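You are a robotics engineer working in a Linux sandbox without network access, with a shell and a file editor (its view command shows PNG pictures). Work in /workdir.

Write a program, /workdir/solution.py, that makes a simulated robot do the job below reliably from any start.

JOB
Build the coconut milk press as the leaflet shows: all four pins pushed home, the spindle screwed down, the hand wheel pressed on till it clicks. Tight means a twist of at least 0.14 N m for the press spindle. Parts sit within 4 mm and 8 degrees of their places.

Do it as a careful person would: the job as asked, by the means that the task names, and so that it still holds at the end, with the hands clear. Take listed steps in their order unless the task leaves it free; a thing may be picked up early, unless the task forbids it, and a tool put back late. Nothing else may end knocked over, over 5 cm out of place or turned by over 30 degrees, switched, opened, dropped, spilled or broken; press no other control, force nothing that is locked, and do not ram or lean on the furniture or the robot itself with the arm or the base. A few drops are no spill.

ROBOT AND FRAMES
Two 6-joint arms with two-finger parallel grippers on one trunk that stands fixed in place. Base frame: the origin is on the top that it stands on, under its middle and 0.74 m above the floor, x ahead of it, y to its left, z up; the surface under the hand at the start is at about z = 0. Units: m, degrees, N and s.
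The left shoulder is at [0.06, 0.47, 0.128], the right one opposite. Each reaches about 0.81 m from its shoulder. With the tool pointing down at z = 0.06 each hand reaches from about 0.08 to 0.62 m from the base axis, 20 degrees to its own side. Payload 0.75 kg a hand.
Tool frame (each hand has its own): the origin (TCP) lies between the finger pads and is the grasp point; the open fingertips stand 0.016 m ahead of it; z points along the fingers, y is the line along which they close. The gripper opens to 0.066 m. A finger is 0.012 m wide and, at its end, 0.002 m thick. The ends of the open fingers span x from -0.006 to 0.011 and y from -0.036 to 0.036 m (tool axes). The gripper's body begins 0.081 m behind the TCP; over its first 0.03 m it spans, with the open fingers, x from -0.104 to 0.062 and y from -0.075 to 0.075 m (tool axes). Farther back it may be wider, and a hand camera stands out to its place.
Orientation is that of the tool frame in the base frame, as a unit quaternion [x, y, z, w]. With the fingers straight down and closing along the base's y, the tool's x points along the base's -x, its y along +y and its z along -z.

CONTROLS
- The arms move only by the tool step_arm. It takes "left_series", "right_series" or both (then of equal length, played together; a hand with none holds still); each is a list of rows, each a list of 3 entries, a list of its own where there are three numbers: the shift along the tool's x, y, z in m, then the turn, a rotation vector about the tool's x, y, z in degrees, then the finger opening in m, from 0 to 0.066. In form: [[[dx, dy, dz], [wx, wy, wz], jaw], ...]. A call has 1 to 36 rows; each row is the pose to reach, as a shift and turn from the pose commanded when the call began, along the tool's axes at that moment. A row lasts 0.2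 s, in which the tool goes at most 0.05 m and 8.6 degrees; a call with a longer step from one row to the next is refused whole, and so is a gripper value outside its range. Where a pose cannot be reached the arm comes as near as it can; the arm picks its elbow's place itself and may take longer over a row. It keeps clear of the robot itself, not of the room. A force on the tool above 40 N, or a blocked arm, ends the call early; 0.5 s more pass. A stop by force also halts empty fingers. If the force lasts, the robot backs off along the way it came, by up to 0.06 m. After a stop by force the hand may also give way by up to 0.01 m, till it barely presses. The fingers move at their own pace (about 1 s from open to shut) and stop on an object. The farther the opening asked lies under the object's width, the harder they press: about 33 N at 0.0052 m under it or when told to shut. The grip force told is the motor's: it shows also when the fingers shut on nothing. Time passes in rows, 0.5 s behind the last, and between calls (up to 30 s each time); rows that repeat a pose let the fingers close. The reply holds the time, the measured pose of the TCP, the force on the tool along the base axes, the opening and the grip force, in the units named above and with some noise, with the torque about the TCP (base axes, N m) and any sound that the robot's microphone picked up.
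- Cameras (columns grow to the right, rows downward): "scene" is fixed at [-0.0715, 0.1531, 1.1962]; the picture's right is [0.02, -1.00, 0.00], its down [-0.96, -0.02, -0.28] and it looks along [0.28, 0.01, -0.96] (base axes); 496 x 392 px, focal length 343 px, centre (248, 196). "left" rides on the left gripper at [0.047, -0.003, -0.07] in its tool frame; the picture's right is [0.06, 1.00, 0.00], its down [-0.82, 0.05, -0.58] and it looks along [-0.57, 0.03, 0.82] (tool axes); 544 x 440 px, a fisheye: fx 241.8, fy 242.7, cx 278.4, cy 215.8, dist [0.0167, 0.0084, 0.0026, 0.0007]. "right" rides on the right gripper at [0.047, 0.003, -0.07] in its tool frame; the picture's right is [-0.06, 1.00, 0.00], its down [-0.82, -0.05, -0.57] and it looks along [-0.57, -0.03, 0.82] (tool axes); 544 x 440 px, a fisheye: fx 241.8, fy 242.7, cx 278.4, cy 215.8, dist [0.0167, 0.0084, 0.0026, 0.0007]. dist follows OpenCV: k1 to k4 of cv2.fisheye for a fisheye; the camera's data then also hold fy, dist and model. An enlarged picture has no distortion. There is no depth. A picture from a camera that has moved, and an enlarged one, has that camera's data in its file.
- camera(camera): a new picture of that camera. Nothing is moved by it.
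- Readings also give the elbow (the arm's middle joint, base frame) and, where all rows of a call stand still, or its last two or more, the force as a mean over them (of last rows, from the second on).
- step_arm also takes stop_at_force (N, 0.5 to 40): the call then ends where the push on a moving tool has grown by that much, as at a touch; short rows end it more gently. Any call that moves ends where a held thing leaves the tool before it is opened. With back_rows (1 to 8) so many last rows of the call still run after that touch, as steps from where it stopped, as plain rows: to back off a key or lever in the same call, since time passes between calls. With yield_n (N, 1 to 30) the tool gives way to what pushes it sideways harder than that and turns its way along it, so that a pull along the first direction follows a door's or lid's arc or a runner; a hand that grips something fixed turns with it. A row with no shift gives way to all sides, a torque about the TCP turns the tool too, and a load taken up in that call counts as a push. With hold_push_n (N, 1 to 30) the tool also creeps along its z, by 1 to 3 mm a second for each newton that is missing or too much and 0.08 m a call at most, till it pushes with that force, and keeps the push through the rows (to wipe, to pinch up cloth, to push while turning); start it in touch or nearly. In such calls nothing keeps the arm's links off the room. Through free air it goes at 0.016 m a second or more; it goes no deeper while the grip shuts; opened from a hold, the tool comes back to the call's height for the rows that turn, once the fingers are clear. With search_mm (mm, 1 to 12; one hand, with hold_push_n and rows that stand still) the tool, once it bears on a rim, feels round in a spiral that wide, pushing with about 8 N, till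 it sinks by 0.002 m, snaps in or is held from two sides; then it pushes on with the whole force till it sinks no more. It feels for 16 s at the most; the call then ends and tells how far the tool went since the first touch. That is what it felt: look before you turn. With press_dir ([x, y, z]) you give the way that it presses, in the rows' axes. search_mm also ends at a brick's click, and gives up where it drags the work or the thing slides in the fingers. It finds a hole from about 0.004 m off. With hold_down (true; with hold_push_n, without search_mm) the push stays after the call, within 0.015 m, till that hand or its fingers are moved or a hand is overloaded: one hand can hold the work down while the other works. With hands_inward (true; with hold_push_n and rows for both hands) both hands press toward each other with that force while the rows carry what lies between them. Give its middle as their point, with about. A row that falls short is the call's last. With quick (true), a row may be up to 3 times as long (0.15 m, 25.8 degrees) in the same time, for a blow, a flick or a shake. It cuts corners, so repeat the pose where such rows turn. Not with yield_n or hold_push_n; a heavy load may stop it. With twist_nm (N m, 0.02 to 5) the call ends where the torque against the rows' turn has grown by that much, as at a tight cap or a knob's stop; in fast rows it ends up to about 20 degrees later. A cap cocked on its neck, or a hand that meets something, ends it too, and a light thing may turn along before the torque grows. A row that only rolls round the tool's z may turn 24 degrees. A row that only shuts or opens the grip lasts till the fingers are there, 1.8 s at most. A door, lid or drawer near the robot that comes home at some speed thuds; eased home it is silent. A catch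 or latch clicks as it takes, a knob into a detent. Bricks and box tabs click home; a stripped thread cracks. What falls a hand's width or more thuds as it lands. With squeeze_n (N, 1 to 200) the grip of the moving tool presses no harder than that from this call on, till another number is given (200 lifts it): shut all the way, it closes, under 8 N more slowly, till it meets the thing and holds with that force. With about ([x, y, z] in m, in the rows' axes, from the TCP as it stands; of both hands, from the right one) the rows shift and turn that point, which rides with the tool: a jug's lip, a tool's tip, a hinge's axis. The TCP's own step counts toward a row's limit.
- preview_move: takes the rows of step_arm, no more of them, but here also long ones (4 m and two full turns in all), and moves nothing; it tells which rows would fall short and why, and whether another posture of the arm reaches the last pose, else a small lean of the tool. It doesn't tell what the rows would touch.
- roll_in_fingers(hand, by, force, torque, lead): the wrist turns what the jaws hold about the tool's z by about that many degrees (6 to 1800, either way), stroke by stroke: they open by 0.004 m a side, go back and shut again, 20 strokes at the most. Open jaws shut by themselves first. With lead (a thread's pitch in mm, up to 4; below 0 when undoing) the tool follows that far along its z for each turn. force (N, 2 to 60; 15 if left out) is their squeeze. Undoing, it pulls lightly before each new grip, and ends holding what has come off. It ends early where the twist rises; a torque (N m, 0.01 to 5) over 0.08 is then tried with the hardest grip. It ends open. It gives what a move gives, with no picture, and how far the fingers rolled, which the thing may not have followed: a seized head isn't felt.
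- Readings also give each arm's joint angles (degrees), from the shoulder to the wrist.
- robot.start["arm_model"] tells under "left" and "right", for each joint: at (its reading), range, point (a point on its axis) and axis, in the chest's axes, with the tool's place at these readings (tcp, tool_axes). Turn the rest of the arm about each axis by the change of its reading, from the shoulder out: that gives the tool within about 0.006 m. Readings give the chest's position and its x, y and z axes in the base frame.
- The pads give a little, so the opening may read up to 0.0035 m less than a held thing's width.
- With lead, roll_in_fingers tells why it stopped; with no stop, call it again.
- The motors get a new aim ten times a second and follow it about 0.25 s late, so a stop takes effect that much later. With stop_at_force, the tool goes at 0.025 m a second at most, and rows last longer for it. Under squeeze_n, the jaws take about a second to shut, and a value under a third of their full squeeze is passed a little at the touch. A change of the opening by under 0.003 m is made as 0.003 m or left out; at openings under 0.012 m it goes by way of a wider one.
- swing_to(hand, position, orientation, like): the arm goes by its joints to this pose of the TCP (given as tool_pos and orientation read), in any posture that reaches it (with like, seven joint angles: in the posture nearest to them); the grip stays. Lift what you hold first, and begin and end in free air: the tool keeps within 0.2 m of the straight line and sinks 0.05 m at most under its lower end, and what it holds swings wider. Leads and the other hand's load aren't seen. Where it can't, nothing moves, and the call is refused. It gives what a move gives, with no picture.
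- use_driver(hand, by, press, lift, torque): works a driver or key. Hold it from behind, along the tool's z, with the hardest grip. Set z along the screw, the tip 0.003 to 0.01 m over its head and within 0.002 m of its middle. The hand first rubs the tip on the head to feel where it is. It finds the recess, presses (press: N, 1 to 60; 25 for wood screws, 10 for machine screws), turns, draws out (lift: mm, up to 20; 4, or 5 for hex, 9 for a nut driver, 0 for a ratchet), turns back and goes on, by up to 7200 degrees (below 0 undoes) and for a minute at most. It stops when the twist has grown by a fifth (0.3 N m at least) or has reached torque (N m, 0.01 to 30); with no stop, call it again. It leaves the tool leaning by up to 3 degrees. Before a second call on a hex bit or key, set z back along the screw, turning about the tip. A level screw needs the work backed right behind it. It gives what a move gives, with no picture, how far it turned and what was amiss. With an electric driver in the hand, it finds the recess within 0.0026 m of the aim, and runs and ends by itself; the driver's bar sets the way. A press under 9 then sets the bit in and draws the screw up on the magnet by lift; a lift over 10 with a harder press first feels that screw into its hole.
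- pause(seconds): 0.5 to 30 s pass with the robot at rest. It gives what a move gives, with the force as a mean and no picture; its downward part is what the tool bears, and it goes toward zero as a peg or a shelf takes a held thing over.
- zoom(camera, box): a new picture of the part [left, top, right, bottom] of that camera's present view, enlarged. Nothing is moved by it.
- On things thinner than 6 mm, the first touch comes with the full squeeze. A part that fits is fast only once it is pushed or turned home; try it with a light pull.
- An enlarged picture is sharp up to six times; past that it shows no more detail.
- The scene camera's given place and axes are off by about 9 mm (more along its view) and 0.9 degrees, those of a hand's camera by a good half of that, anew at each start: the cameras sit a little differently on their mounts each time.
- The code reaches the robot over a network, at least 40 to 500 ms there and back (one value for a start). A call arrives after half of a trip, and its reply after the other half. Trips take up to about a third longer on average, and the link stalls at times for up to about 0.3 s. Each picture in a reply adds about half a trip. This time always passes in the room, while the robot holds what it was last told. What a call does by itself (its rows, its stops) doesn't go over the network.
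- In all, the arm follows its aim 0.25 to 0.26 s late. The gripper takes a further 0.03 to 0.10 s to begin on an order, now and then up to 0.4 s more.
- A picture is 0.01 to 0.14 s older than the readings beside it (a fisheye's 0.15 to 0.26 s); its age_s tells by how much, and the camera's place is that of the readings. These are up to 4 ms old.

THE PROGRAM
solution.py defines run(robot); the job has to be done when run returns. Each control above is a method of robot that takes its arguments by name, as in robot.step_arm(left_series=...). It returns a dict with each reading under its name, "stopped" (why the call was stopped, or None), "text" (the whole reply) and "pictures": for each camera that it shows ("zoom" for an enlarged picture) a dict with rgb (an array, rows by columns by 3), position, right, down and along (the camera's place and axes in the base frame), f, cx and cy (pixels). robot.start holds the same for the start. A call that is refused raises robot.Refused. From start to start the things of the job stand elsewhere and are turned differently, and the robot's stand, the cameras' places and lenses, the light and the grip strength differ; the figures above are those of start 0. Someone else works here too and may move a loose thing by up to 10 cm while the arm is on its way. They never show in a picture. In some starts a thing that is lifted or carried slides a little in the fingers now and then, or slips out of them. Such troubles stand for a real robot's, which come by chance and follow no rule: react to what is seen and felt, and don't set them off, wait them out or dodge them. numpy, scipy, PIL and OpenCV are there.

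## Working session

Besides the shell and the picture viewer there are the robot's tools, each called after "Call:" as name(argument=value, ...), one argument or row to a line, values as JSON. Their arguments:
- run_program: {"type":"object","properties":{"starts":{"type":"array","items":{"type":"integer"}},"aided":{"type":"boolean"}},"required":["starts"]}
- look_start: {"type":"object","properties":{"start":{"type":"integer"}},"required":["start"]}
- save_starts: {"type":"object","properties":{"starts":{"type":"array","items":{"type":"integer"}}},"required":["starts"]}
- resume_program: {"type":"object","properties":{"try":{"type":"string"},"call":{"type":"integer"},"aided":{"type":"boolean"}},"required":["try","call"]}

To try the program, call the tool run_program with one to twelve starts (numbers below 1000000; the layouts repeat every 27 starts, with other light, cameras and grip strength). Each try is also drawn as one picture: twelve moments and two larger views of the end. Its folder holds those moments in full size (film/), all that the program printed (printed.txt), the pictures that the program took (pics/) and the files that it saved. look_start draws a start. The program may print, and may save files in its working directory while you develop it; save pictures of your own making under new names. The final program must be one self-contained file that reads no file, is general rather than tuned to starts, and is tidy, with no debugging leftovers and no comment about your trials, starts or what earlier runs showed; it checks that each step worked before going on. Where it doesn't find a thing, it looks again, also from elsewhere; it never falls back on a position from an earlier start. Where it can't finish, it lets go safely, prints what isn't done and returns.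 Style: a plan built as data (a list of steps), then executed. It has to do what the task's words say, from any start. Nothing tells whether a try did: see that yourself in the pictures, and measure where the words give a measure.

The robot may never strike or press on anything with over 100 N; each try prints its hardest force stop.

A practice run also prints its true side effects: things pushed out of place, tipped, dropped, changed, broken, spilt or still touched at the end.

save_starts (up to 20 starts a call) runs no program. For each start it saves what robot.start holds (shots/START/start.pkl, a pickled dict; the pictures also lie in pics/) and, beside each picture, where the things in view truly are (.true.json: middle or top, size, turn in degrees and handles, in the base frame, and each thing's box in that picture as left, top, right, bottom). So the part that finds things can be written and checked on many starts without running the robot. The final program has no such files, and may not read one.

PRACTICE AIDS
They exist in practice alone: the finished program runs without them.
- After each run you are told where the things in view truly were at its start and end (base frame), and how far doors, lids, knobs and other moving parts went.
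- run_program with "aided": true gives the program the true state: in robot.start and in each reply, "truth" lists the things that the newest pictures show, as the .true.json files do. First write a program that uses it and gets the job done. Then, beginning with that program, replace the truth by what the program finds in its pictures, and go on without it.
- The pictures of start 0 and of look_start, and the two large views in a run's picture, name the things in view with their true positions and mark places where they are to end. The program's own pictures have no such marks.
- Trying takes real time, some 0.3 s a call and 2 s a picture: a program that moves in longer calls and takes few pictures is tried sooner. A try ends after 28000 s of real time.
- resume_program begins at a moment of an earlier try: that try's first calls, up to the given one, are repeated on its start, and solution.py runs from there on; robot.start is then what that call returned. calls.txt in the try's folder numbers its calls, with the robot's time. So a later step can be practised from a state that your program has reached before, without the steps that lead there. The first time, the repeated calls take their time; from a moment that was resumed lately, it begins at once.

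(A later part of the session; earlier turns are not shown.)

```bash
cd /workdir; cat src/a_geom.py src/b_shapes.py src/c_parts.py
```

```text
import numpy as np
import cv2
from scipy import ndimage
from scipy.sparse.csgraph import dijkstra
from scipy.spatial import cKDTree
from scipy.spatial.transform import Rotation

MM = 0.001
EX, EY, EZ = np.eye(3)


# ---------------------------------------------------------------- frames

def rot(vector):
    """The rotation matrix of a rotation vector in radians."""
    return cv2.Rodrigues(np.asarray(vector, float))[0]


def rotvec(matrix):
    return Rotation.from_matrix(matrix[:3, :3]).as_rotvec()


def frame(rotation=None, place=(0, 0, 0)):
    result = np.eye(4)
    if rotation is not None:
        result[:3, :3] = rotation
    result[:3, 3] = place
    return result


def shift(x=0.0, y=0.0, z=0.0):
    return frame(None, (x, y, z))


def turn(axis, degrees):
    return frame(rot(np.asarray(axis, float) * np.radians(degrees)))


def twist(six):
    """The frame of a shift (m) and a rotation vector (radians)."""
    return frame(rot(six[3:6]), six[:3])


def untwist(pose):
    return np.r_[pose[:3, 3], rotvec(pose)]


def inv(pose):
    return frame(pose[:3, :3].T, -pose[:3, :3].T @ pose[:3, 3])


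def carry(pose, points):
    return np.asarray(points, float) @ pose[:3, :3].T + pose[:3, 3]


def unit(vector):
    vector = np.asarray(vector, float)
    return vector / (np.linalg.norm(vector, axis=-1, keepdims=True) + 1e-12)


def norm(vector):
    return float(np.linalg.norm(vector))


def angle(a, b):
    """The angle between two directions in degrees."""
    return float(np.degrees(np.arccos(np.clip(unit(a) @ unit(b), -1, 1))))


def wrap(degrees, period=360.0):
    return (degrees + period / 2) % period - period / 2


def heading(vector):
    return float(np.degrees(np.arctan2(vector[1], vector[0])))


def swing(a, b):
    """The shortest rotation that takes direction a to direction b."""
    axis = np.cross(unit(a), unit(b))
    if norm(axis) < 1e-9:
        axis = np.cross(a, EX if abs(unit(a)[0]) < 0.9 else EY)
    return rot(unit(axis) * np.radians(angle(a, b)))


def blend(a, b, part):
    return frame(a[:3, :3] @ rot(rotvec(inv(a) @ b) * part), a[:3, 3] + (b[:3, 3] - a[:3, 3]) * part)


def gap(a, b):
    """How far two frames lie apart: metres and degrees."""
    return norm(a[:3, 3] - b[:3, 3]), float(np.degrees(norm(rotvec(inv(a) @ b))))


def skew(v):
    return np.array([[0, -v[2], v[1]], [v[2], 0, -v[0]], [-v[1], v[0], 0]], float)


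def adjoint(pose):
    """Turns a small twist in the frame `pose` into the same twist in its parent frame."""
    r = pose[:3, :3]
    return np.block([[r, skew(pose[:3, 3]) @ r], [np.zeros((3, 3)), r]])


def doubt(millimetres, degrees, axes=None):
    """The covariance of a pose from its deviations along and about `axes` (its own if None)."""
    cov = np.diag(np.r_[np.ones(3) * millimetres * MM, np.ones(3) * np.radians(degrees)] ** 2)
    if axes is None:
        return cov
    a = adjoint(frame(axes[:3, :3]))
    return a @ cov @ a.T


# ---------------------------------------------------------------- solids (drawn in millimetres)

(TABLE, WOOD, PINE, TEAK, BRASS, BLUE, WHITE, RED, BLACK, STEEL, FINGER, ROBOT) = range(12)
COLOURS = np.array([(88, 120, 102), (190, 141, 98), (212, 170, 106), (140, 98, 74), (245, 212, 110),
                    (76, 120, 205), (205, 205, 205), (175, 60, 58), (70, 70, 72), (190, 190, 190),
                    (35, 35, 32), (45, 45, 48)], float)
PITCH = 1.2 * MM


def along(a, b):
    """Evenly spaced points on a line, with their tangents."""
    count = max(2, int(round(norm(b - a) / PITCH)))
    return a + np.outer((np.arange(count) + 0.5) / count, b - a), np.tile(unit(b - a), (count, 1))


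class Solid:
    """A convex piece that runs from one counter-clockwise outline to another."""

    def __init__(self, low, high, rounded):
        self.low, self.high, self.rounded = low, high, rounded
        corners = np.vstack([low, high])
        self.middle = corners.mean(0)
        self.radius = np.linalg.norm(corners - self.middle, axis=1).max()
        run = np.roll(low, -1, 0) - low + np.roll(high, -1, 0) - high
        self.sides = unit(np.cross(run, high - low + np.roll(high - low, -1, 0)))
        self.axis = unit(np.cross(run[0], run[1]))
        self.normals = np.vstack([self.sides[::3] if rounded else self.sides, -self.axis, self.axis])
        self.offsets = (corners @ self.normals.T).max(0)

    def moved(self, pose):
        return Solid(carry(pose, self.low), carry(pose, self.high), self.rounded)

    def at(self, x=0.0, y=0.0, z=0.0):
        return self.moved(shift(x * MM, y * MM, z * MM))

    def creases(self):
        rims = (self.low, self.high)
        if self.rounded:
            return [(rim, unit(np.roll(rim, -1, 0) - np.roll(rim, 1, 0))) for rim in rims]
        lines = [(rim, np.roll(rim, -1, 0)) for rim in rims] + [rims]
        return [along(a, b) for starts, ends in lines for a, b in zip(starts, ends)]

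    def horizon(self, eye):
        """The lines along which a round side turns away from the eye."""
        if not self.rounded:
            return []
        facing = ((eye - self.low) * self.sides).sum(1) > 0
        return [along(self.low[i], self.high[i]) for i in np.flatnonzero(facing != np.roll(facing, 1))]

    def span(self, eye, rays, grow):
        """Where rays enter and leave it, and through which of its planes."""
        slope = rays @ self.normals.T
        slope[np.abs(slope) < 1e-9] = 1e-9
        reach = (self.offsets + grow - self.normals @ eye) / slope
        entry, leave = np.where(slope < 0, reach, -9.0), np.where(slope > 0, reach, 9.0)
        i, j, rows = entry.argmax(1), leave.argmin(1), np.arange(len(rays))
        return entry[rows, i], leave[rows, j], i, j

    def near(self, eye, rays):
        to = self.middle - eye
        return to @ to - (rays @ to) ** 2 < (self.radius + 2 * MM) ** 2

    def outside(self, points):
        return (points @ self.normals.T - self.offsets).max(1)


def loft(low, high, z0, z1, rounded=False):
    return Solid(np.c_[low, np.full(len(low), z0)] * MM, np.c_[high, np.full(len(high), z1)] * MM, rounded)


def oblong(x0, x1, y0, y1):
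    return np.array([[x0, y0], [x1, y0], [x1, y1], [x0, y1]], float)


def box(x0, x1, y0, y1, z0, z1):
    return loft(oblong(x0, x1, y0, y1), oblong(x0, x1, y0, y1), z0, z1)


def cone(r0, r1, z0, z1, lean=0.0):
    count = 3 * int(12 + 0.8 * max(r0, r1))
    angles = np.arange(count) * 2 * np.pi / count
    ring = np.c_[np.cos(angles), np.sin(angles)]
    return loft(ring * r0, ring * r1 + (lean, 0), z0, z1, True)


def rod(radius, z0, z1):
    return cone(radius, radius, z0, z1)


def cross_bore(radius, x0, x1, y, z):
    return rod(radius, x0, x1).moved(turn(EY, 90)).at(0, y, z)


def block_distance(points, middle, half, rounded):
    """The signed distance from a box or an upright cylinder."""
    off = np.abs(points - middle)
    if rounded:
        off = np.stack([np.hypot(off[:, 0], off[:, 1]) - half[0], off[:, 2] - half[2]], 1)
    else:
        off = off - half
    return np.sqrt((np.maximum(off, 0) ** 2).sum(1)) + np.minimum(off.max(1), 0)


class Shape:
    """Convex pieces of given materials, less convex holes with the light that reaches into them."""

    def __init__(self, pieces, holes=()):
        self.materials, self.pieces = zip(*pieces)
        self.light, self.holes = zip(*holes) if holes else ((), ())
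        corners = np.vstack([np.vstack([s.low, s.high]) for s in self.pieces])
        self.corners = corners
        self.middle = (corners.min(0) + corners.max(0)) / 2
        self.radius = np.linalg.norm(corners - self.middle, axis=1).max()
        self.known_creases = None
        self.blocks = []
        for piece in self.pieces:
            rim = np.vstack([piece.low, piece.high])
            if not any(block_distance(rim, *block).max() < 3 * MM for block in self.blocks):
                upright = piece.rounded and abs(piece.axis[2]) > 0.99
                self.blocks.append(((rim.min(0) + rim.max(0)) / 2, np.ptp(rim, axis=0) / 2, upright))
        self.hollows = [(hole.low.mean(0) + 0.1 * EZ, np.ptp(hole.low, axis=0) / 2 + 0.1 * EZ, True)
                        for hole in self.holes if hole.rounded and hole.radius > 30 * MM]

    def distance(self, points):
        """Roughly how far points lie outside it."""
        outer = np.min([block_distance(points, *block) for block in self.blocks], axis=0)
        return np.max([outer] + [-block_distance(points, *hollow) for hollow in self.hollows], axis=0)

    def skin(self, spacing=0.013):
        """A few points spread over the surface."""
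        points = [self.creases()[0]] + [low + (high - low) * part for piece in self.pieces if piece.rounded
                                        for low, high in [(piece.low, piece.high)] for part in (0.25, 0.5, 0.75)]
        points = np.vstack(points)
        points = points[np.argsort(-np.linalg.norm(points - self.middle, axis=1))]
        return points[np.unique(np.floor(points / spacing) @ (1, 512, 512 ** 2), return_index=True)[1]]

    def inside(self, points):
        def within(solids):
            hit = np.zeros(len(points), bool)
            for solid in solids:
                close = np.flatnonzero(((points - solid.middle) ** 2).sum(1) < (solid.radius + MM) ** 2)
                hit[close] |= solid.outside(points[close]) <= 1e-9
            return hit
        return within(self.pieces) & ~within(self.holes)

    def creases(self):
        """Those edges of the pieces and holes that are edges of the whole."""
        if self.known_creases is None:
            points, tangents = map(np.vstack, zip(*[c for s in self.pieces + self.holes for c in s.creases()]))
            u = unit(np.cross(tangents, (0.31, 0.57, 0.76)))
            v = np.cross(tangents, u)
            filled = sum(self.inside(points + 0.7 * MM * (u * np.cos(a) + v * np.sin(a))).astype(int)
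                         for a in (np.arange(32) + 0.5) * np.pi / 16)
            keep = (filled > 2) & (filled < 30) & (np.abs(filled - 16) > 2)
            self.known_creases = points[keep], tangents[keep]
        return self.known_creases

    def edges(self, eye):
        lines = [self.creases()] + [line for s in self.pieces for line in s.horizon(eye)]
        return tuple(map(np.vstack, zip(*lines)))

    def cast(self, eye, rays, grow=0.0):
        """Depth, material, normal and light where unit rays from the eye first meet it."""
        count = len(rays)
        depth, material = np.full(count, np.inf), np.zeros(count, int)
        normal, light = np.zeros((count, 3)), np.ones(count)
        gaps = []
        for hole, lit in zip(self.holes, self.light):
            i = np.flatnonzero(hole.near(eye, rays))
            if len(i):
                t0, t1, plane = np.full(count, 9.0), np.full(count, -9.0), np.zeros(count, int)
                t0[i], t1[i], _, plane[i] = hole.span(eye, rays[i], 1e-6 - grow)
                gaps.append((t0, t1, -hole.normals[plane], lit))
        for piece, stuff in zip(self.pieces, self.materials):
            i = np.flatnonzero(piece.near(eye, rays))
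            if not len(i):
                continue
            t0, t1, plane, _ = piece.span(eye, rays[i], grow)
            met = (t0 < t1) & (t0 > 0) & (t0 < depth[i])
            i, t0, t1, face, lit = i[met], t0[met], t1[met], piece.normals[plane[met]], np.ones(met.sum())
            for h0, h1, wall, dim in gaps * 2:
                through = (h0[i] <= t0) & (t0 < h1[i])
                t0[through], face[through], lit[through] = h1[i[through]], wall[i[through]], dim
            met = (t0 < t1) & (t0 < depth[i])
            i = i[met]
            depth[i], material[i], normal[i], light[i] = t0[met], stuff, face[met], lit[met]
        return depth, material, normal, light


def render(eye, rays, bodies, grow=0.0):
    """Depth, material, expected colour and light along rays through (shape, pose) bodies on the bench."""
    depth = np.full(len(rays), np.inf)
    material, up, light = np.full(len(rays), TABLE), np.ones(len(rays)), np.ones(len(rays))
    for shape, pose in bodies:
        to = carry(pose, shape.middle) - eye
        i = np.flatnonzero(to @ to - (rays @ to) ** 2 < (shape.radius + 2 * MM) ** 2)
        if len(i):
            d, m, n, lit = shape.cast(carry(inv(pose), eye), rays[i] @ pose[:3, :3], grow)
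            met = d < depth[i]
            i = i[met]
            depth[i], material[i], up[i], light[i] = d[met], m[met], n[met] @ pose[2, :3], lit[met]
    colour = COLOURS[material] * (light * np.clip(0.45 + 0.55 * up, 0.3, 1))[:, None]
    colour[((material == STEEL) & (up < 0.9)) | (material == ROBOT)] = np.nan
    return depth, material, colour, light


# ---------------------------------------------------------------- the kit

PLATE = 10.0
BLOCK_TOP = 46.1
POST_Y = 90.0
CUP_X = -93.0


def joint_holes(z0, z1, pin_z, light):
    """The two mortises of the base or the beam, each with its cross bore."""
    holes = []
    for y in (-POST_Y, POST_Y):
        holes += [(light, box(-13.45, 13.45, y - 9.45, y + 9.45, z0, z1)),
                  (0.4, cross_bore(4.4, -25, -13.45, y, pin_z)), (0.4, cross_bore(4.4, 13.45, 25, y, pin_z))]
    return holes


def tenon(tip, shoulder):
    full, cut, way = oblong(-12.7, 12.7, -8.85, 8.85), oblong(-11, 11, -7.1, 7.1), np.sign(shoulder - tip)
    chamfer = loft(cut, full, tip, tip + 2) if way > 0 else loft(full, cut, tip - 2, tip)
    return [(PINE, chamfer), (PINE, box(-12.7, 12.7, -8.85, 8.85, *sorted((tip + 2 * way, shoulder))))]


def lobes():
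    lobe = (rod(8.3, 15.6, 25.8).at(19.65), cone(8.3, 7.5, 25.8, 30, -3.2).at(19.65))
    return [(BLACK, piece.moved(turn(EZ, 45 * k))) for k in range(8) for piece in lobe]


BASE = Shape([(WOOD, box(-127.7, 61.4, -124.3, 124.3, -1.7, PLATE)),
              (WOOD, box(-24.85, 24.85, -119.75, 119.75, PLATE, BLOCK_TOP)),
              (WOOD, rod(57.9, PLATE, 51.3)), (WOOD, rod(31.4, PLATE, 15.3).at(CUP_X))]
             + [(STEEL, rod(3.8, PLATE, 12).at(x, y)) for x in (-112, 45.9) for y in (-110, 110)],
             [(0.9, rod(53.25, 46.6, 51.3)), (0.9, rod(26.45, PLATE, 15.3).at(CUP_X))]
             + joint_holes(PLATE, BLOCK_TOP, 31.4, 0.4))
CUP = Shape([(STEEL, cone(25.1, 27, 0, 34))], [(1.0, cone(23.5, 25.45, 1.5, 34))])
PAN = Shape([(BLUE, rod(52, 0, 22)), (BLUE, box(-83.85, -47.6, -12.85, 12.85, 5.6, 17.7))],
            [(0.9, rod(48.9, 6.8, 22)), (0.9, box(-83.85, -40, -10.15, 10.15, 6.8, 22))])
DISC = Shape([(WHITE, rod(45.5, 0, 5)), (WHITE, rod(36.1, 5, 8.65)), (WHITE, cone(36.1, 33, 8.65, 11)),
              (WHITE, rod(6.5, 11, 28.2)), (WHITE, cone(6.5, 5, 28.2, 30))])
SLEEVE = Shape([(STEEL, rod(39.5, 0, 58))], [(0.7, rod(36.4, 0, 58))])
PLUNGER = Shape([(PINE, rod(35, 0, 20.85)), (PINE, rod(13.95, 20.85, 68)), (PINE, cone(13.95, 12, 68, 70))])
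UPRIGHT = Shape([(PINE, box(-12.7, 12.7, -14.7, 14.7, 30.5, 141.5))] + tenon(0, 30.5) + tenon(172, 141.5),
                [(0.4, cross_bore(4.5, -12.7, 12.7, 0, z)) for z in (15, 157)])
BEAM = Shape([(WOOD, box(-24.9, 24.9, -114.85, 114.85, 0, 29.75)), (BRASS, rod(16, 29.75, 31.9))],
             [(0.2, rod(7.3, 0, 31.9))] + joint_holes(0, 29.75, 15, 0.5))
PIN = Shape([(RED, cone(6.8, 8.9, 0, 2)), (RED, rod(8.9, 2, 20)), (STEEL, rod(4.05, 20, 71)),
             (STEEL, cone(4.05, 2.4, 71, 76.5))])
SPINDLE = Shape([(STEEL, cone(3.5, 6.3, 0, 5)), (STEEL, rod(6.3, 5, 56)), (STEEL, rod(14.9, 56, 72.3)),
                 (STEEL, rod(4.5, 72.3, 83.5)), (STEEL, cone(4.5, 3.3, 83.5, 86))])
WHEEL = Shape([(BLACK, rod(13, 0, 15.6)), (BLACK, rod(25.4, 15.6, 25.8)), (BLACK, cone(25.4, 22.2, 25.8, 30))] + lobes())
HOLDER = Shape([(TEAK, box(-82, 82, -24.9, 24.9, 0, 27.8))],
               [(0.5, rod(7.9, 5, 27.8).at(-55))] + [(0.5, box(x - 14.15, x + 14.15, -10.1, 10.1, 5, 27.8)) for x in (0, 55)])
REST = Shape([(PINE, box(0, 72.3, -69.9, 69.9, -1.7, 4.3)), (PINE, box(23.65, 29.4, -69.9, 69.9, 4.3, 19.3)),
              (PINE, box(47.65, 61.45, -69.9, 69.9, 4.3, 19.3))],
             [(0.6, box(23, 63, y - 4.75, y + 4.75, 9, 19.3)) for y in (-54, -18, 18, 54)])
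LEAFLET = Shape([(WHITE, box(0, 2, -210, 210, 0, 297))])


def finger(side):
    """A finger as the hand's camera sees it, with the middle of the closed jaws as its origin."""
    cuts = [(-62, (-29.6, 24.3, 7.9, 52)), (-20, (-14.8, 16, 3.75, 18.25)), (17.6, (-1.5, 8.5, 0, 1.55))]
    rims = [(z, oblong(x0, x1, *sorted((side * y0, side * y1)))) for z, (x0, x1, y0, y1) in cuts]
    return [(stuff, loft(low, high, z0, z1)) for stuff, (z0, low), (z1, high) in zip((ROBOT, FINGER), rims, rims[1:])]


FINGERS = {side: finger(side) for side in (-1, 1)}


def jaws(width):
    return Shape([(stuff, piece.moved(shift(y=side * width / 2))) for side in FINGERS for stuff, piece in FINGERS[side]])


PALM = Shape([(ROBOT, box(*sizes)) for sizes in ((-27, 27, -76, 76, -96, -60), (25, 60, -12, 12, -92, -72),
                                                 (-116, 10, -25, 25, -137, -96), (-38, 38, -38, 38, -225, -130))])
FOREARM = Shape([(ROBOT, box(-35, 35, -45, 45, -35, 300))])
UPPER_ARM = Shape([(ROBOT, box(-25, 25, -40, 40, 0, 250)), (ROBOT, box(-25, 95, -45, 45, 250, 335))])
FOOT = Shape([(ROBOT, rod(78, 0, 160)), (ROBOT, box(-190, 0, -60, 60, 0, 80))])
TRUNK = Shape([(ROBOT, rod(66, 0, 120).at(-10)), (ROBOT, box(-160, 20, -45, 45, 120, 650)),
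               (ROBOT, box(-200, 40, -90, 90, 650, 900))])
```

```bash
cd /workdir; cat src/d_vision.py
```

```text
# ---------------------------------------------------------------- matching shapes to pictures

OPPONENT = np.array([[0.45, 0.45, 0.45], [0.95, -0.95, 0], [0.45, 0.45, -0.9]], np.float32)
DICE = np.random.default_rng(0)


class View:
    """An undistorted picture, with the arms' readings at its time."""

    def __init__(self, rgb, focal, centre, camera):
        self.rgb, self.focal, self.centre, self.camera = rgb, focal, np.asarray(centre, float), camera
        self.readings, self.widths = {}, {}
        self.size, self.half = np.array(rgb.shape[1::-1]), None
        smooth = cv2.GaussianBlur(rgb.astype(np.float32), (0, 0), 0.8)
        self.image = smooth @ OPPONENT.T

    def halved(self):
        if self.half is None:
            rgb = cv2.resize(self.rgb[:self.size[1] // 2 * 2, :self.size[0] // 2 * 2], None, fx=0.5, fy=0.5,
                             interpolation=cv2.INTER_AREA)
            self.half = View(rgb, self.focal / 2, (self.centre - 0.5) / 2, self.camera)
        return self.half

    def grain(self):
        """A slope of colour that plain surfaces rarely show in this picture."""
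        step = np.linalg.norm(self.image[::5, 2::3] - self.image[::5, :-2:3], axis=2) / 2
        return float(np.clip(4 * np.percentile(step, 40), 1.2, 4))

    def project(self, points):
        return points[..., :2] / np.maximum(points[..., 2:], 1e-3) * self.focal + self.centre

    def rays(self, pixels):
        return unit(np.c_[(pixels - self.centre) / self.focal, np.ones(len(pixels))])

    def holds(self, pixels, border=3):
        return ((pixels > border) & (pixels < self.size - 1 - border)).all(-1)

    def slopes(self, pixels, normals, reach):
        """The colour's slope across each edge, from -reach to reach pixels off it."""
        steps = np.arange(-reach - 1, reach + 2, dtype=np.float32)
        total = 0
        for side in (-2.0, -0.7, 0.7, 2.0):
            line = (pixels + side * normals[:, ::-1] * (-1, 1))[:, None] + normals[:, None] * steps[:, None]
            total = total + cv2.remap(self.image, line.astype(np.float32), None, cv2.INTER_LINEAR,
                                      borderMode=cv2.BORDER_REPLICATE)
        return (total[:, 2:] - total[:, :-2]) / 8


class Outline:
    """The edges of a shape that a camera should see, with the change of colour across each."""

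    def __init__(self, view, camera, shape, pose, others, spacing=4.0, hidden=ROBOT):
        self.view, self.seen = view, inv(camera) @ pose
        points, tangents = shape.edges(inv(self.seen)[:3, 3])
        local = carry(self.seen, points)
        pixels = view.project(local)
        way = view.project(local + 1e-5 * tangents @ self.seen[:3, :3].T) - pixels
        scale = view.focal / np.maximum(local[:, 2], 1e-3)
        keep = (local[:, 2] > 0.02) & view.holds(pixels) & (np.linalg.norm(way, axis=1) > 2e-6 * scale)
        i = np.flatnonzero(keep)
        eye, bodies = camera[:3, 3], [(shape, pose)] + list(others)
        depth = render(eye, unit(local[i]) @ camera[:3, :3].T, bodies, -0.25 * MM)[0]
        i = i[depth > np.linalg.norm(local[i], axis=1) - 0.2 * MM]
        slant = np.round(np.arctan2(way[i, 1], way[i, 0]) % np.pi * 4 / np.pi) % 4
        cells = np.c_[np.floor(pixels[i] / spacing), slant] @ (1, 4096, 4096 ** 2)
        i = i[np.unique(cells, return_index=True)[1]]
        normals = unit(way[i])[:, ::-1] * (-1, 1)
        off = normals * np.maximum(1.5, 0.5 * MM * scale[i])[:, None]
        rays = view.rays(np.vstack([pixels[i] - off, pixels[i] + off])) @ camera[:3, :3].T
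        depth, material, colour, light = render(eye, rays, bodies)
        covered = (material >= hidden) & (depth < np.tile(np.linalg.norm(local[i], axis=1), 2) + 3 * MM)
        material, colour, light = material.reshape(2, -1), colour.reshape(2, -1, 3), light.reshape(2, -1)
        keep = ~covered.reshape(2, -1).any(0) & (material != TABLE).any(0)
        self.points, self.pixels, self.normals = points[i][keep], pixels[i][keep], normals[keep]
        self.scale, self.material = scale[i][keep], material[:, keep]
        change = (colour[1] - colour[0])[keep] @ OPPONENT.T
        contrast = np.linalg.norm(change, axis=1)
        plain = (material[0] == material[1])[keep] & (light.min(0) > 0.7)[keep]
        self.trust = np.where(contrast > 22, np.where(plain, 0.35, 1.0), 0.0)
        self.change = unit(np.nan_to_num(change))
        self.weight = np.where(contrast > 22, np.where(plain, 0.7, 1.0), np.where(np.isnan(contrast), 0.6, 0.25))

    def jacobian(self):
        """Pixels across each edge for a small twist of the shape."""
        local = carry(self.seen, self.points)
        pull = np.c_[self.normals, -(self.normals * local[:, :2]).sum(1) / local[:, 2]] * self.scale[:, None]
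        pull = pull @ self.seen[:3, :3]
        return np.c_[pull, np.cross(self.points, pull)]

    def candidates(self, reach, most=5):
        """Offsets and merits of the picture's edges that could be each of these."""
        slope = self.view.slopes(self.pixels, self.normals, reach + 1)
        size = np.linalg.norm(slope, axis=2)
        agree = (slope * self.change[:, None]).sum(2) / (size + 1e-6)
        plain = self.view.grain()
        merit = size ** 2 / (size ** 2 + plain ** 2) * np.clip(0.85 + self.trust[:, None] * (1.1 * agree - 0.65), 0.05, 1)
        before, middle, after = size[:, :-2], size[:, 1:-1], size[:, 2:]
        merit = np.where((middle >= before) & (middle > after) & (middle > 0.5 * plain), merit[:, 1:-1], 0)
        offset = np.arange(-reach, reach + 1) + np.clip(0.5 * (before - after) / (before - 2 * middle + after - 1e-9), -1, 1)
        best = np.argsort(-merit, axis=1)[:, :most]
        return np.take_along_axis(offset, best, 1), np.take_along_axis(merit, best, 1)


class Evidence:
    """What a picture says about small moves z of an outline, in units of the prior's deviation."""

    def __init__(self, outline, root, reach, least=0.2 * MM):
        self.jacobian = outline.jacobian() @ root
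        self.offset, self.merit = outline.candidates(reach, 3 + reach // 5)
        self.weight = outline.weight
        self.width = np.maximum(0.7, least * outline.scale)

    def nearest(self, z, blur):
        miss = self.offset[None] - (z @ self.jacobian.T)[..., None]
        fit = self.merit * np.exp(-0.5 * (miss / (blur * self.width[:, None])) ** 2)
        best = fit.argmax(2)[..., None]
        return np.take_along_axis(miss, best, 2)[..., 0], np.take_along_axis(fit, best, 2)[..., 0]

    def quality(self, z, blur=1.0):
        return self.nearest(z, blur)[1] @ self.weight / self.weight.sum()

    def guesses(self, count):
        """Moves that each explain a few edges drawn at random."""
        rows = np.arange(count)
        z, cov = np.zeros((count, 6)), np.tile(np.eye(6), (count, 1, 1))
        odds = self.weight * self.merit[:, 0] + 1e-6
        for _ in range(9):
            drawn = DICE.choice(len(odds), (count, 5), p=odds / odds.sum())
            spread = np.einsum('hki,hij,hkj->hk', self.jacobian[drawn], cov, self.jacobian[drawn])
            pick = spread.argmax(1)
            i = drawn[rows, pick]
            variance = spread[rows, pick] + (1.5 * self.width[i]) ** 2
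            miss = self.offset[i] - (z * self.jacobian[i]).sum(1, keepdims=True)
            chance = self.merit[i] * np.exp(-0.25 * miss ** 2 / variance[:, None])
            k = (chance * DICE.exponential(size=chance.shape) ** 2).argmax(1)
            gain = np.einsum('hij,hj->hi', cov, self.jacobian[i]) / variance[:, None]
            gain *= chance[rows, k, None] > 0.03
            z += gain * miss[rows, k, None]
            cov -= gain[:, :, None] * gain[:, None] * variance[:, None, None]
        return z

    def polish(self, z, home, blurs):
        """Reweighted least squares from each move; also the information at the end."""
        for blur in blurs:
            miss, fit = self.nearest(z, blur)
            weight = fit * self.weight / (blur * self.width) ** 2 * 0.5
            information = np.einsum('hn,ni,nj->hij', weight, self.jacobian, self.jacobian, optimize=True)
            z = z + np.linalg.solve(information + np.eye(6), ((weight * miss) @ self.jacobian + home - z)[..., None])[..., 0]
        return z, information


class Match:
    def __init__(self, pose, information=np.zeros((6, 6)), quality=0.0, weight=0.0, surprise=0.0):
        self.pose, self.information = pose, information
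        self.quality, self.weight, self.surprise = quality, weight, surprise


def match(view, camera, shape, pose, cov, others=(), hidden=FINGER):
    """The pose near `pose` (covariance `cov`) at which the shape's edges fit the picture best."""
    root = np.linalg.cholesky(cov + 1e-14 * np.eye(6))
    whiten = np.linalg.inv(root)
    outline = Outline(view, camera, shape, pose, others, 5.0, hidden)
    if outline.weight.sum() < 12:
        return Match(pose)
    spread = np.percentile(np.linalg.norm(outline.jacobian() @ root, axis=1), 90)
    levels = [view]
    while spread > 14 and len(outline.pixels) > 110 and len(levels) < 4:
        levels.insert(0, levels[0].halved())
        outline, spread = Outline(levels[0], camera, shape, pose, others, 4.0, hidden), spread / 2
    evidence = Evidence(outline, root, int(np.clip(3 * spread + 2, 4, 45)))
    worth = 0.25 * min(outline.weight.sum(), 400)
    blur = float(np.clip(spread / 6, 1.3, 2.5))
    z = np.vstack([np.zeros(6), evidence.guesses(int(np.clip(40 * spread, 60, 400)))])
    z = z[np.argsort((z * z).sum(1) / 2 - worth * evidence.quality(z, 1.5 * blur))[:24]]
    z = evidence.polish(z, 0, (2 * blur, 1.5 * blur, blur, blur))[0]
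    cost = (z * z).sum(1) / 2 - worth * evidence.quality(z, blur)
    starts = []
    for k in np.argsort(cost):
        distinct = all(np.percentile(np.abs(evidence.jacobian @ (z[k] - s)), 85) > 2.5 for s in starts)
        if distinct and len(starts) < 3 and cost[k] < cost.min() + 0.12 * worth:
            starts.append(z[k])
    results = [Match(pose)]
    for start in starts:
        found = pose @ twist(root @ start)
        for level, reach in [(level, 6) for level in levels] + [(view, 3)]:
            blurs = (3, 2.5, 2, 1.5, 1.2) if reach > 3 else (1.5, 1.2, 1, 1)
            outline = Outline(level, camera, shape, found, others, 4.0, hidden)
            if outline.weight.sum() < 12:
                break
            evidence = Evidence(outline, root, reach)
            step, information = evidence.polish(np.zeros((1, 6)), whiten @ untwist(inv(found) @ pose), blurs)
            found = found @ twist(root @ step[0])
        else:
            results.append(Match(found, whiten.T @ information[0] @ whiten, float(evidence.quality(step)[0]),
                                 float(outline.weight.sum()), norm(whiten @ untwist(inv(pose) @ found))))
    return max(results, key=lambda m: worth * m.quality - m.surprise ** 2 / 2)
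```

```bash
cd /workdir; cat src/e_arm.py src/f_plan.py
```

```text
# ---------------------------------------------------------------- the arms' joints (degrees)

SIDE = {'left': -1.0, 'right': 1.0}
OTHER = {'left': 'right', 'right': 'left'}
LINKS = np.array([(0, 0, 0), (0, 0, 0), (0.05955, 0, 0.3), (0, 0, 0.3), (0, 0, 0), (0, 0, 0), (0, 0, 0.1998)])
ROLLS = np.array([True, False, False, True, False, True])
LOWEST, HIGHEST = np.array([-150, -85, 22, -165, 10, -168]), np.array([150, 66, 160, 165, 121, 168])
MASSES = np.array([0, 0.79, 0.32, 0.41, 0.115, 0.85])
CENTRES = np.array([(0, 0, 0), (0, 0, 0.2), (0, 0, 0.106), (0, 0, -0.05), (0, 0, 0.047), (0.01, 0, 0.11)])


def shoulder(hand):
    return np.array([0.06, -0.47 * SIDE[hand], 0.128])


def hinge(roll, degrees):
    """Rotations about z (a roll) or y, for any number of angles."""
    cos, sin = np.cos(np.radians(degrees)), np.sin(np.radians(degrees))
    i, j = (0, 1) if roll else (2, 0)
    result = np.tile(np.eye(4), np.shape(degrees) + (1, 1))
    result[..., i, i], result[..., j, j], result[..., j, i], result[..., i, j] = cos, cos, sin, -sin
    return result


def chain(hand, q):
    """The frames of the six links and of the tool, for any number of postures."""
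    frames = [frame(None, shoulder(hand))]
    for k, roll in enumerate(ROLLS):
        link = hinge(roll, q[..., k] * (SIDE[hand] if roll else 1))
        link[..., :3, 3] = LINKS[k]
        frames.append(frames[-1] @ link)
    return np.stack(frames[1:] + [frames[-1] @ frame(None, LINKS[6])], -3)


def tool_at(hand, q):
    return chain(hand, q)[..., 6, :, :]


def posture(hand, tool):
    """The elbow-up postures that reach the tool poses; NaN where there is none."""
    side, upper, fore = SIDE[hand], norm(LINKS[2]), norm(LINKS[3])
    wrist = tool[..., :3, 3] - LINKS[6, 2] * tool[..., :3, 2] - shoulder(hand)
    reach = np.linalg.norm(wrist, axis=-1)
    waist = np.degrees(np.arctan2(wrist[..., 1], wrist[..., 0]))
    with np.errstate(invalid='ignore'):
        lean = np.arccos(wrist[..., 2] / reach)
        first = np.degrees(lean - np.arccos((upper ** 2 + reach ** 2 - fore ** 2) / (2 * upper * reach))
                           - np.arctan2(LINKS[2, 0], LINKS[2, 2]))
        second = np.degrees(lean + np.arccos((fore ** 2 + reach ** 2 - upper ** 2) / (2 * fore * reach)))
    w = np.swapaxes(hinge(True, waist) @ hinge(False, second), -1, -2)[..., :3, :3] @ tool[..., :3, :3]
    rest = np.degrees([side * np.arctan2(w[..., 1, 2], w[..., 0, 2]), np.arccos(np.clip(w[..., 2, 2], -1, 1)),
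                       side * np.arctan2(w[..., 2, 1], -w[..., 2, 0])])
    return np.stack([side * waist, first, second - first, *rest], -1)


def leeway(q):
    """How many degrees the postures stay inside the joints' useful range."""
    return np.nan_to_num(np.minimum(q - LOWEST, HIGHEST - q).min(-1), nan=-99.0)


def joint_axes(hand, frames):
    return np.where(ROLLS[:, None], SIDE[hand] * frames[:6, :3, 2], frames[:6, :3, 1])


def levers(hand, q):
    """The tool's shift and turn in the base frame for a radian of each joint."""
    frames = chain(hand, q)
    axes = joint_axes(hand, frames)
    return np.c_[np.cross(axes, frames[6, :3, 3] - frames[:6, :3, 3]), axes].T


def weight_torque(hand, q):
    frames = chain(hand, q)
    centres = np.einsum('kij,kj->ki', frames[:6, :3, :3], CENTRES) + frames[:6, :3, 3]
    beyond = np.triu(np.ones((6, 6))) * MASSES
    moment = beyond @ centres - beyond.sum(1, keepdims=True) * frames[:6, :3, 3]
    return (np.cross(moment, -9.81 * EZ) * joint_axes(hand, frames)).sum(1)


def read_tool(reply, hand):
    return frame(Rotation.from_quat(reply[hand + '_orientation']).as_matrix(), reply[hand + '_tool_pos'])


def read_joints(reply, hand):
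    """The joint readings, refined by the finer reading of the tool's place."""
    q, tool = np.delete(np.array(reply[hand + '_joint angles'], float), 2), read_tool(reply, hand)
    now = tool_at(hand, q)
    trust = np.r_[np.full(3, 1 / (0.06 * MM)), np.full(3, 1 / np.radians(0.05))]
    miss = np.r_[tool[:3, 3] - now[:3, 3], rotvec(tool[:3, :3] @ now[:3, :3].T)] * trust
    slope = np.radians(levers(hand, q)) * trust[:, None]
    return q + np.linalg.solve(slope.T @ slope + np.eye(6) / 0.05 ** 2, slope.T @ miss)


def read_camera(picture):
    u, _, v = np.linalg.svd(np.array([picture['right'], picture['down'], picture['along']], float).T)
    return frame(u @ v, picture['position'])


# ---------------------------------------------------------------- what is believed, and how surely

JOINT_DOUBT = np.array([1.4, 0.7, 0.7, 3.2, 2.0, 2.8])
GIVE, GIVE_DOUBT = np.array([0, 0, -0.07, 0.15, 0.1, 0]), np.array([0.01, 0.04, 0.06, 0.2, 0.2, 0.1])
MOUNT_DOUBT, SLACK = doubt(np.array([5, 4, 3]), 0.4), doubt(0.4, 0.1)


class Belief:
    """A Kalman filter over the arms' errors and over frames that hang from one another."""

    def __init__(self):
        self.value, self.parent, self.index, self.cov = {}, {}, {}, np.zeros((0, 0))
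        self.readings, self.wrists = {}, {}

    def put(self, name, value, cov, parent=None):
        if name not in self.index:
            self.index[name] = slice(len(self.cov), len(self.cov) + 6)
            self.cov = np.pad(self.cov, (0, 6))
        part = self.index[name]
        self.value[name], self.parent[name] = value, parent
        self.cov[part], self.cov[:, part] = 0, 0
        self.cov[part, part] = cov

    def doubt_arm(self, hand):
        """Starts afresh on an arm's errors, from the best values so far."""
        self.put((hand, 'offset'), self.value.get((hand, 'offset'), np.zeros(6)), np.diag(JOINT_DOUBT ** 2))
        self.put((hand, 'give'), GIVE.copy(), np.diag(GIVE_DOUBT ** 2))
        link = adjoint(frame(None, shoulder(hand)))
        self.put((hand, 'mount'), np.eye(4), link @ MOUNT_DOUBT @ link.T)
        self.put(hand, np.eye(4), SLACK)
        self.wrists.pop(hand, None)

    def read(self, hand, q):
        """Takes in new readings; what the arm's model leaves over fades as the arm moves on."""
        kept = np.exp(-norm(q - self.readings.get(hand, q)) / 35)
        part = self.index[hand]
        self.cov[part] *= kept
        self.cov[:, part] *= kept
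        self.cov[part, part] += (1 - kept ** 2) * SLACK
        self.value[hand], self.readings[hand] = twist(untwist(self.value[hand]) * kept), q
        self.wrists.pop(hand, None)

    def error(self, hand, q):
        return self.value[hand, 'offset'] + self.value[hand, 'give'] * weight_torque(hand, q)

    def wrist(self, hand):
        """The arm's true joints, the tool pose that they give and its slopes."""
        if hand not in self.wrists:
            q = self.readings[hand] + self.error(hand, self.readings[hand])
            tool = tool_at(hand, q)
            slope = adjoint(frame(tool[:3, :3].T)) @ np.radians(levers(hand, q))
            self.wrists[hand] = q, tool, slope, weight_torque(hand, q)
        return self.wrists[hand]

    def pose(self, name):
        if name is None:
            return np.eye(4)
        if name in SIDE:
            return self.value[name, 'mount'] @ self.wrist(name)[1] @ self.value[name]
        return self.pose(self.parent[name]) @ self.value[name]

    def jacobian(self, name):
        result = np.zeros((6, len(self.cov)))
        if name in SIDE:
            tool, slope, torque = self.wrist(name)[1:]
            result[:, self.index[name, 'mount']] = adjoint(inv(tool))
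            result[:, self.index[name, 'offset']], result[:, self.index[name, 'give']] = slope, slope * torque
        elif name is not None:
            result = adjoint(inv(self.value[name])) @ self.jacobian(self.parent[name])
        if name is not None:
            result[:, self.index[name]] += np.eye(6)
        return result

    def between(self, name, other):
        """How the twist of one frame, seen from another, follows the state."""
        return self.jacobian(name) - adjoint(inv(self.pose(name)) @ self.pose(other)) @ self.jacobian(other)

    def spread(self, name, other=None):
        link = self.between(name, other)
        return link @ self.cov @ link.T

    def hang(self, name, parent):
        """From now on the frame moves with another parent."""
        link, part = self.between(name, parent), self.index[name]
        self.value[name], self.parent[name] = inv(self.pose(parent)) @ self.pose(name), parent
        row = link @ self.cov
        self.cov[part], self.cov[:, part] = row, row.T
        self.cov[part, part] = row @ link.T

    def loosen(self, name, cov):
        self.cov[self.index[name], self.index[name]] += cov

    def take(self, name, camera, found, noise):
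        """Takes in a match of the frame, made with the prior spread(name, camera) + noise."""
        link = self.between(name, camera)
        before = link @ self.cov @ link.T + noise
        gain = np.linalg.solve(before, link @ self.cov).T
        step = gain @ untwist(inv(self.pose(name)) @ found.pose)
        self.cov = self.cov - gain @ (before - np.linalg.inv(np.linalg.inv(before) + found.information)) @ gain.T
        self.cov = (self.cov + self.cov.T) / 2
        for key, part in self.index.items():
            value = self.value[key]
            self.value[key] = value + step[part] if value.ndim == 1 else value @ twist(step[part])
        self.wrists.clear()


# ---------------------------------------------------------------- keeping clear of things

FAR = 0.06
FINGER_BALLS = np.array([(-3.7, 1.3, 15, 2.3), (6.5, 1.3, 15, 2.3), (-3, 3.5, 7, 3.5), (7, 3.5, 7, 3.5),
                         (-6, 6, -3, 5), (8, 6, -3, 5), (-10, 11, -18, 8), (10, 11, -18, 8), (-16, 15, -40, 12),
                         (16, 15, -40, 12), (-8, 16, -62, 13), (8, 16, -62, 13)]) * MM
PALM_BALLS = np.array([(x, y, -85, 15) for x in (-8, 8) for y in (-63, -38, -13, 13, 38, 63)]
                      + [(x, y, z, 18) for x, z in ((-82, -120), (-101, -111)) for y in (-10, 10)]
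                      + [(50, 0, -82, 13), (30, 0, -86, 9), (-24, 0, -110, 25), (-5, 0, -112, 24), (-57, 0, -123, 15),
                         (0, 0, -155, 42), (0, 0, -198, 38)]) * MM
LINK_BALLS = {1: [(0, 0, 0.17), (0, 0, 0.24), (0.03, 0, 0.3)], 2: [(0, 0, z) for z in (0, 0.06, 0.12, 0.18, 0.24)]}


def hand_balls(width):
    """Balls (x, y, z, radius) in the tool frame that fill the hand."""
    return np.vstack([PALM_BALLS] + [(FINGER_BALLS + (0, width / 2, 0, 0)) * (1, side, 1, 1) for side in (-1, 1)])


def carry_all(poses, points):
    return points @ np.swapaxes(poses[..., :3, :3], -1, -2) + poses[..., None, :3, 3]


class Obstacles:
    """The bench, things of known shape on it, and unknown clutter."""

    def __init__(self, bodies, clutter=None, floor=0.0, mount=np.eye(4)):
        self.bodies, self.clutter, self.floor, self.mount = bodies, clutter, floor, mount

    def distance(self, points):
        result = np.minimum(points[:, 2] - self.floor, 2 * FAR)
        if self.clutter is not None:
            result = np.minimum(result, self.clutter.distance(points))
        x, y, z = np.ascontiguousarray(points.T)
        for shape, pose in self.bodies:
            corners = carry(pose, shape.corners)
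            low, high = corners.min(0) - FAR, corners.max(0) + FAR
            i = np.flatnonzero((x > low[0]) & (x < high[0]) & (y > low[1]) & (y < high[1]) & (z < high[2]))
            if len(i):
                result[i] = np.minimum(result[i], shape.distance(carry(inv(pose), points[i])))
        return result

    def room(self, poses, balls):
        """The free room round balls that ride with each pose."""
        points = carry_all(poses, balls[:, :3])
        return (self.distance(points.reshape(-1, 3)).reshape(points.shape[:-1]) - balls[:, 3]).min(-1)

    def arm_room(self, hand, q, balls):
        frames = self.mount @ chain(hand, q)
        links = [self.room(frames[:, k], np.c_[spots, np.full(len(spots), 0.045)]) for k, spots in LINK_BALLS.items()]
        return np.min(links + [self.room(frames[:, 6], balls)], axis=0)


def joint_length(hand, a, b):
    """A rough measure of how far the arm's parts travel between postures, in metres."""
    return np.linalg.norm((a - b) * np.radians([0.45, 0.45, 0.4, 0.22, 0.25, 0.1]), axis=-1)


def find_way(hand, start, goal, obstacles, balls, margin=0.022):
    """Postures from start to goal between which straight joint moves keep clear; None if there are none."""
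    ends = np.array([start, goal])
    places, rooms = tool_at(hand, ends)[:, :3, 3], obstacles.arm_room(hand, ends, balls)

    def clear(q):
        away = np.linalg.norm(tool_at(hand, q)[:, None, :3, 3] - places, axis=2)
        return obstacles.arm_room(hand, q, balls) >= np.minimum((rooms + 0.12 * away).min(1) - 2 * MM, margin)

    def free(a, b):
        return clear(np.linspace(a, b, int(joint_length(hand, a, b) / 0.012) + 3)).all()

    if free(start, goal):
        return ends
    for count, spread in ((60, 1.0), (200, 2.0), (500, 3.5)):
        part = DICE.choice([0, 1, 0, 1, 0.25, 0.5, 0.75], count)[:, None]
        tools = tool_at(hand, start + (goal - start) * part + DICE.normal(size=(count, 6)) * spread * (4, 0, 0, 6, 8, 10))
        inward = (shoulder(hand) - tools[:, :3, 3]) * (1, 1, 0) * DICE.uniform(-0.05, 0.25 * spread, (count, 1)).clip(None, 0.6)
        tools[:, :3, 3] += inward + EZ * DICE.uniform(0, 0.25, (count, 1))
        nodes = posture(hand, tools)
        nodes = nodes[leeway(nodes) > 0]
        nodes = np.vstack([ends, nodes[clear(nodes)]]) if len(nodes) else ends
        lengths = joint_length(hand, nodes[:, None], nodes) + 0.08
        lengths[0, 1] = lengths[1, 0] = np.inf
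        checked = set()
        for _ in range(count + 60):
            before = dijkstra(lengths, indices=1, return_predecessors=True)[1]
            if before[0] < 0:
                break
            way = [0]
            while way[-1] != 1:
                way.append(before[way[-1]])
            for i, j in zip(way, way[1:]):
                if (i, j) not in checked and not free(nodes[i], nodes[j]):
                    lengths[i, j] = lengths[j, i] = np.inf
                    break
                checked |= {(i, j), (j, i)}
            else:
                return nodes[way]
    return None


def awkwardness(hand, tools, obstacles, balls, least=1.5 * MM):
    """What speaks against each tool pose; infinite where it is out of reach or too close to something."""
    shape, tools = tools.shape[:-2], tools.reshape(-1, 4, 4)
    q = posture(hand, inv(obstacles.mount) @ tools)
    spare = leeway(q)
    cost = np.full(len(q), np.inf)
    i = np.flatnonzero((spare > 0) & (tools[:, 2, 2] < 0.1))
    if len(i):
        room = obstacles.arm_room(hand, q[i], balls)
        tilt = np.degrees(np.arccos(np.clip(-tools[i, 2, 2], -1, 1)))
        cost[i] = np.where(room < least, np.inf, (tilt / 45) ** 2 + 0.5 * (q[i, 3] / 120) ** 2 + 0.3 * (q[i, 5] / 150) ** 2
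                           + 2 * np.exp(-spare[i] / 7) + 2 * np.exp(-np.maximum(room, 0) / 0.007)
                           + 5 * np.exp((22 - q[i, 2]) / 16) + 5 * tools[i, 2, 1] ** 2)
    return cost.reshape(shape)
```

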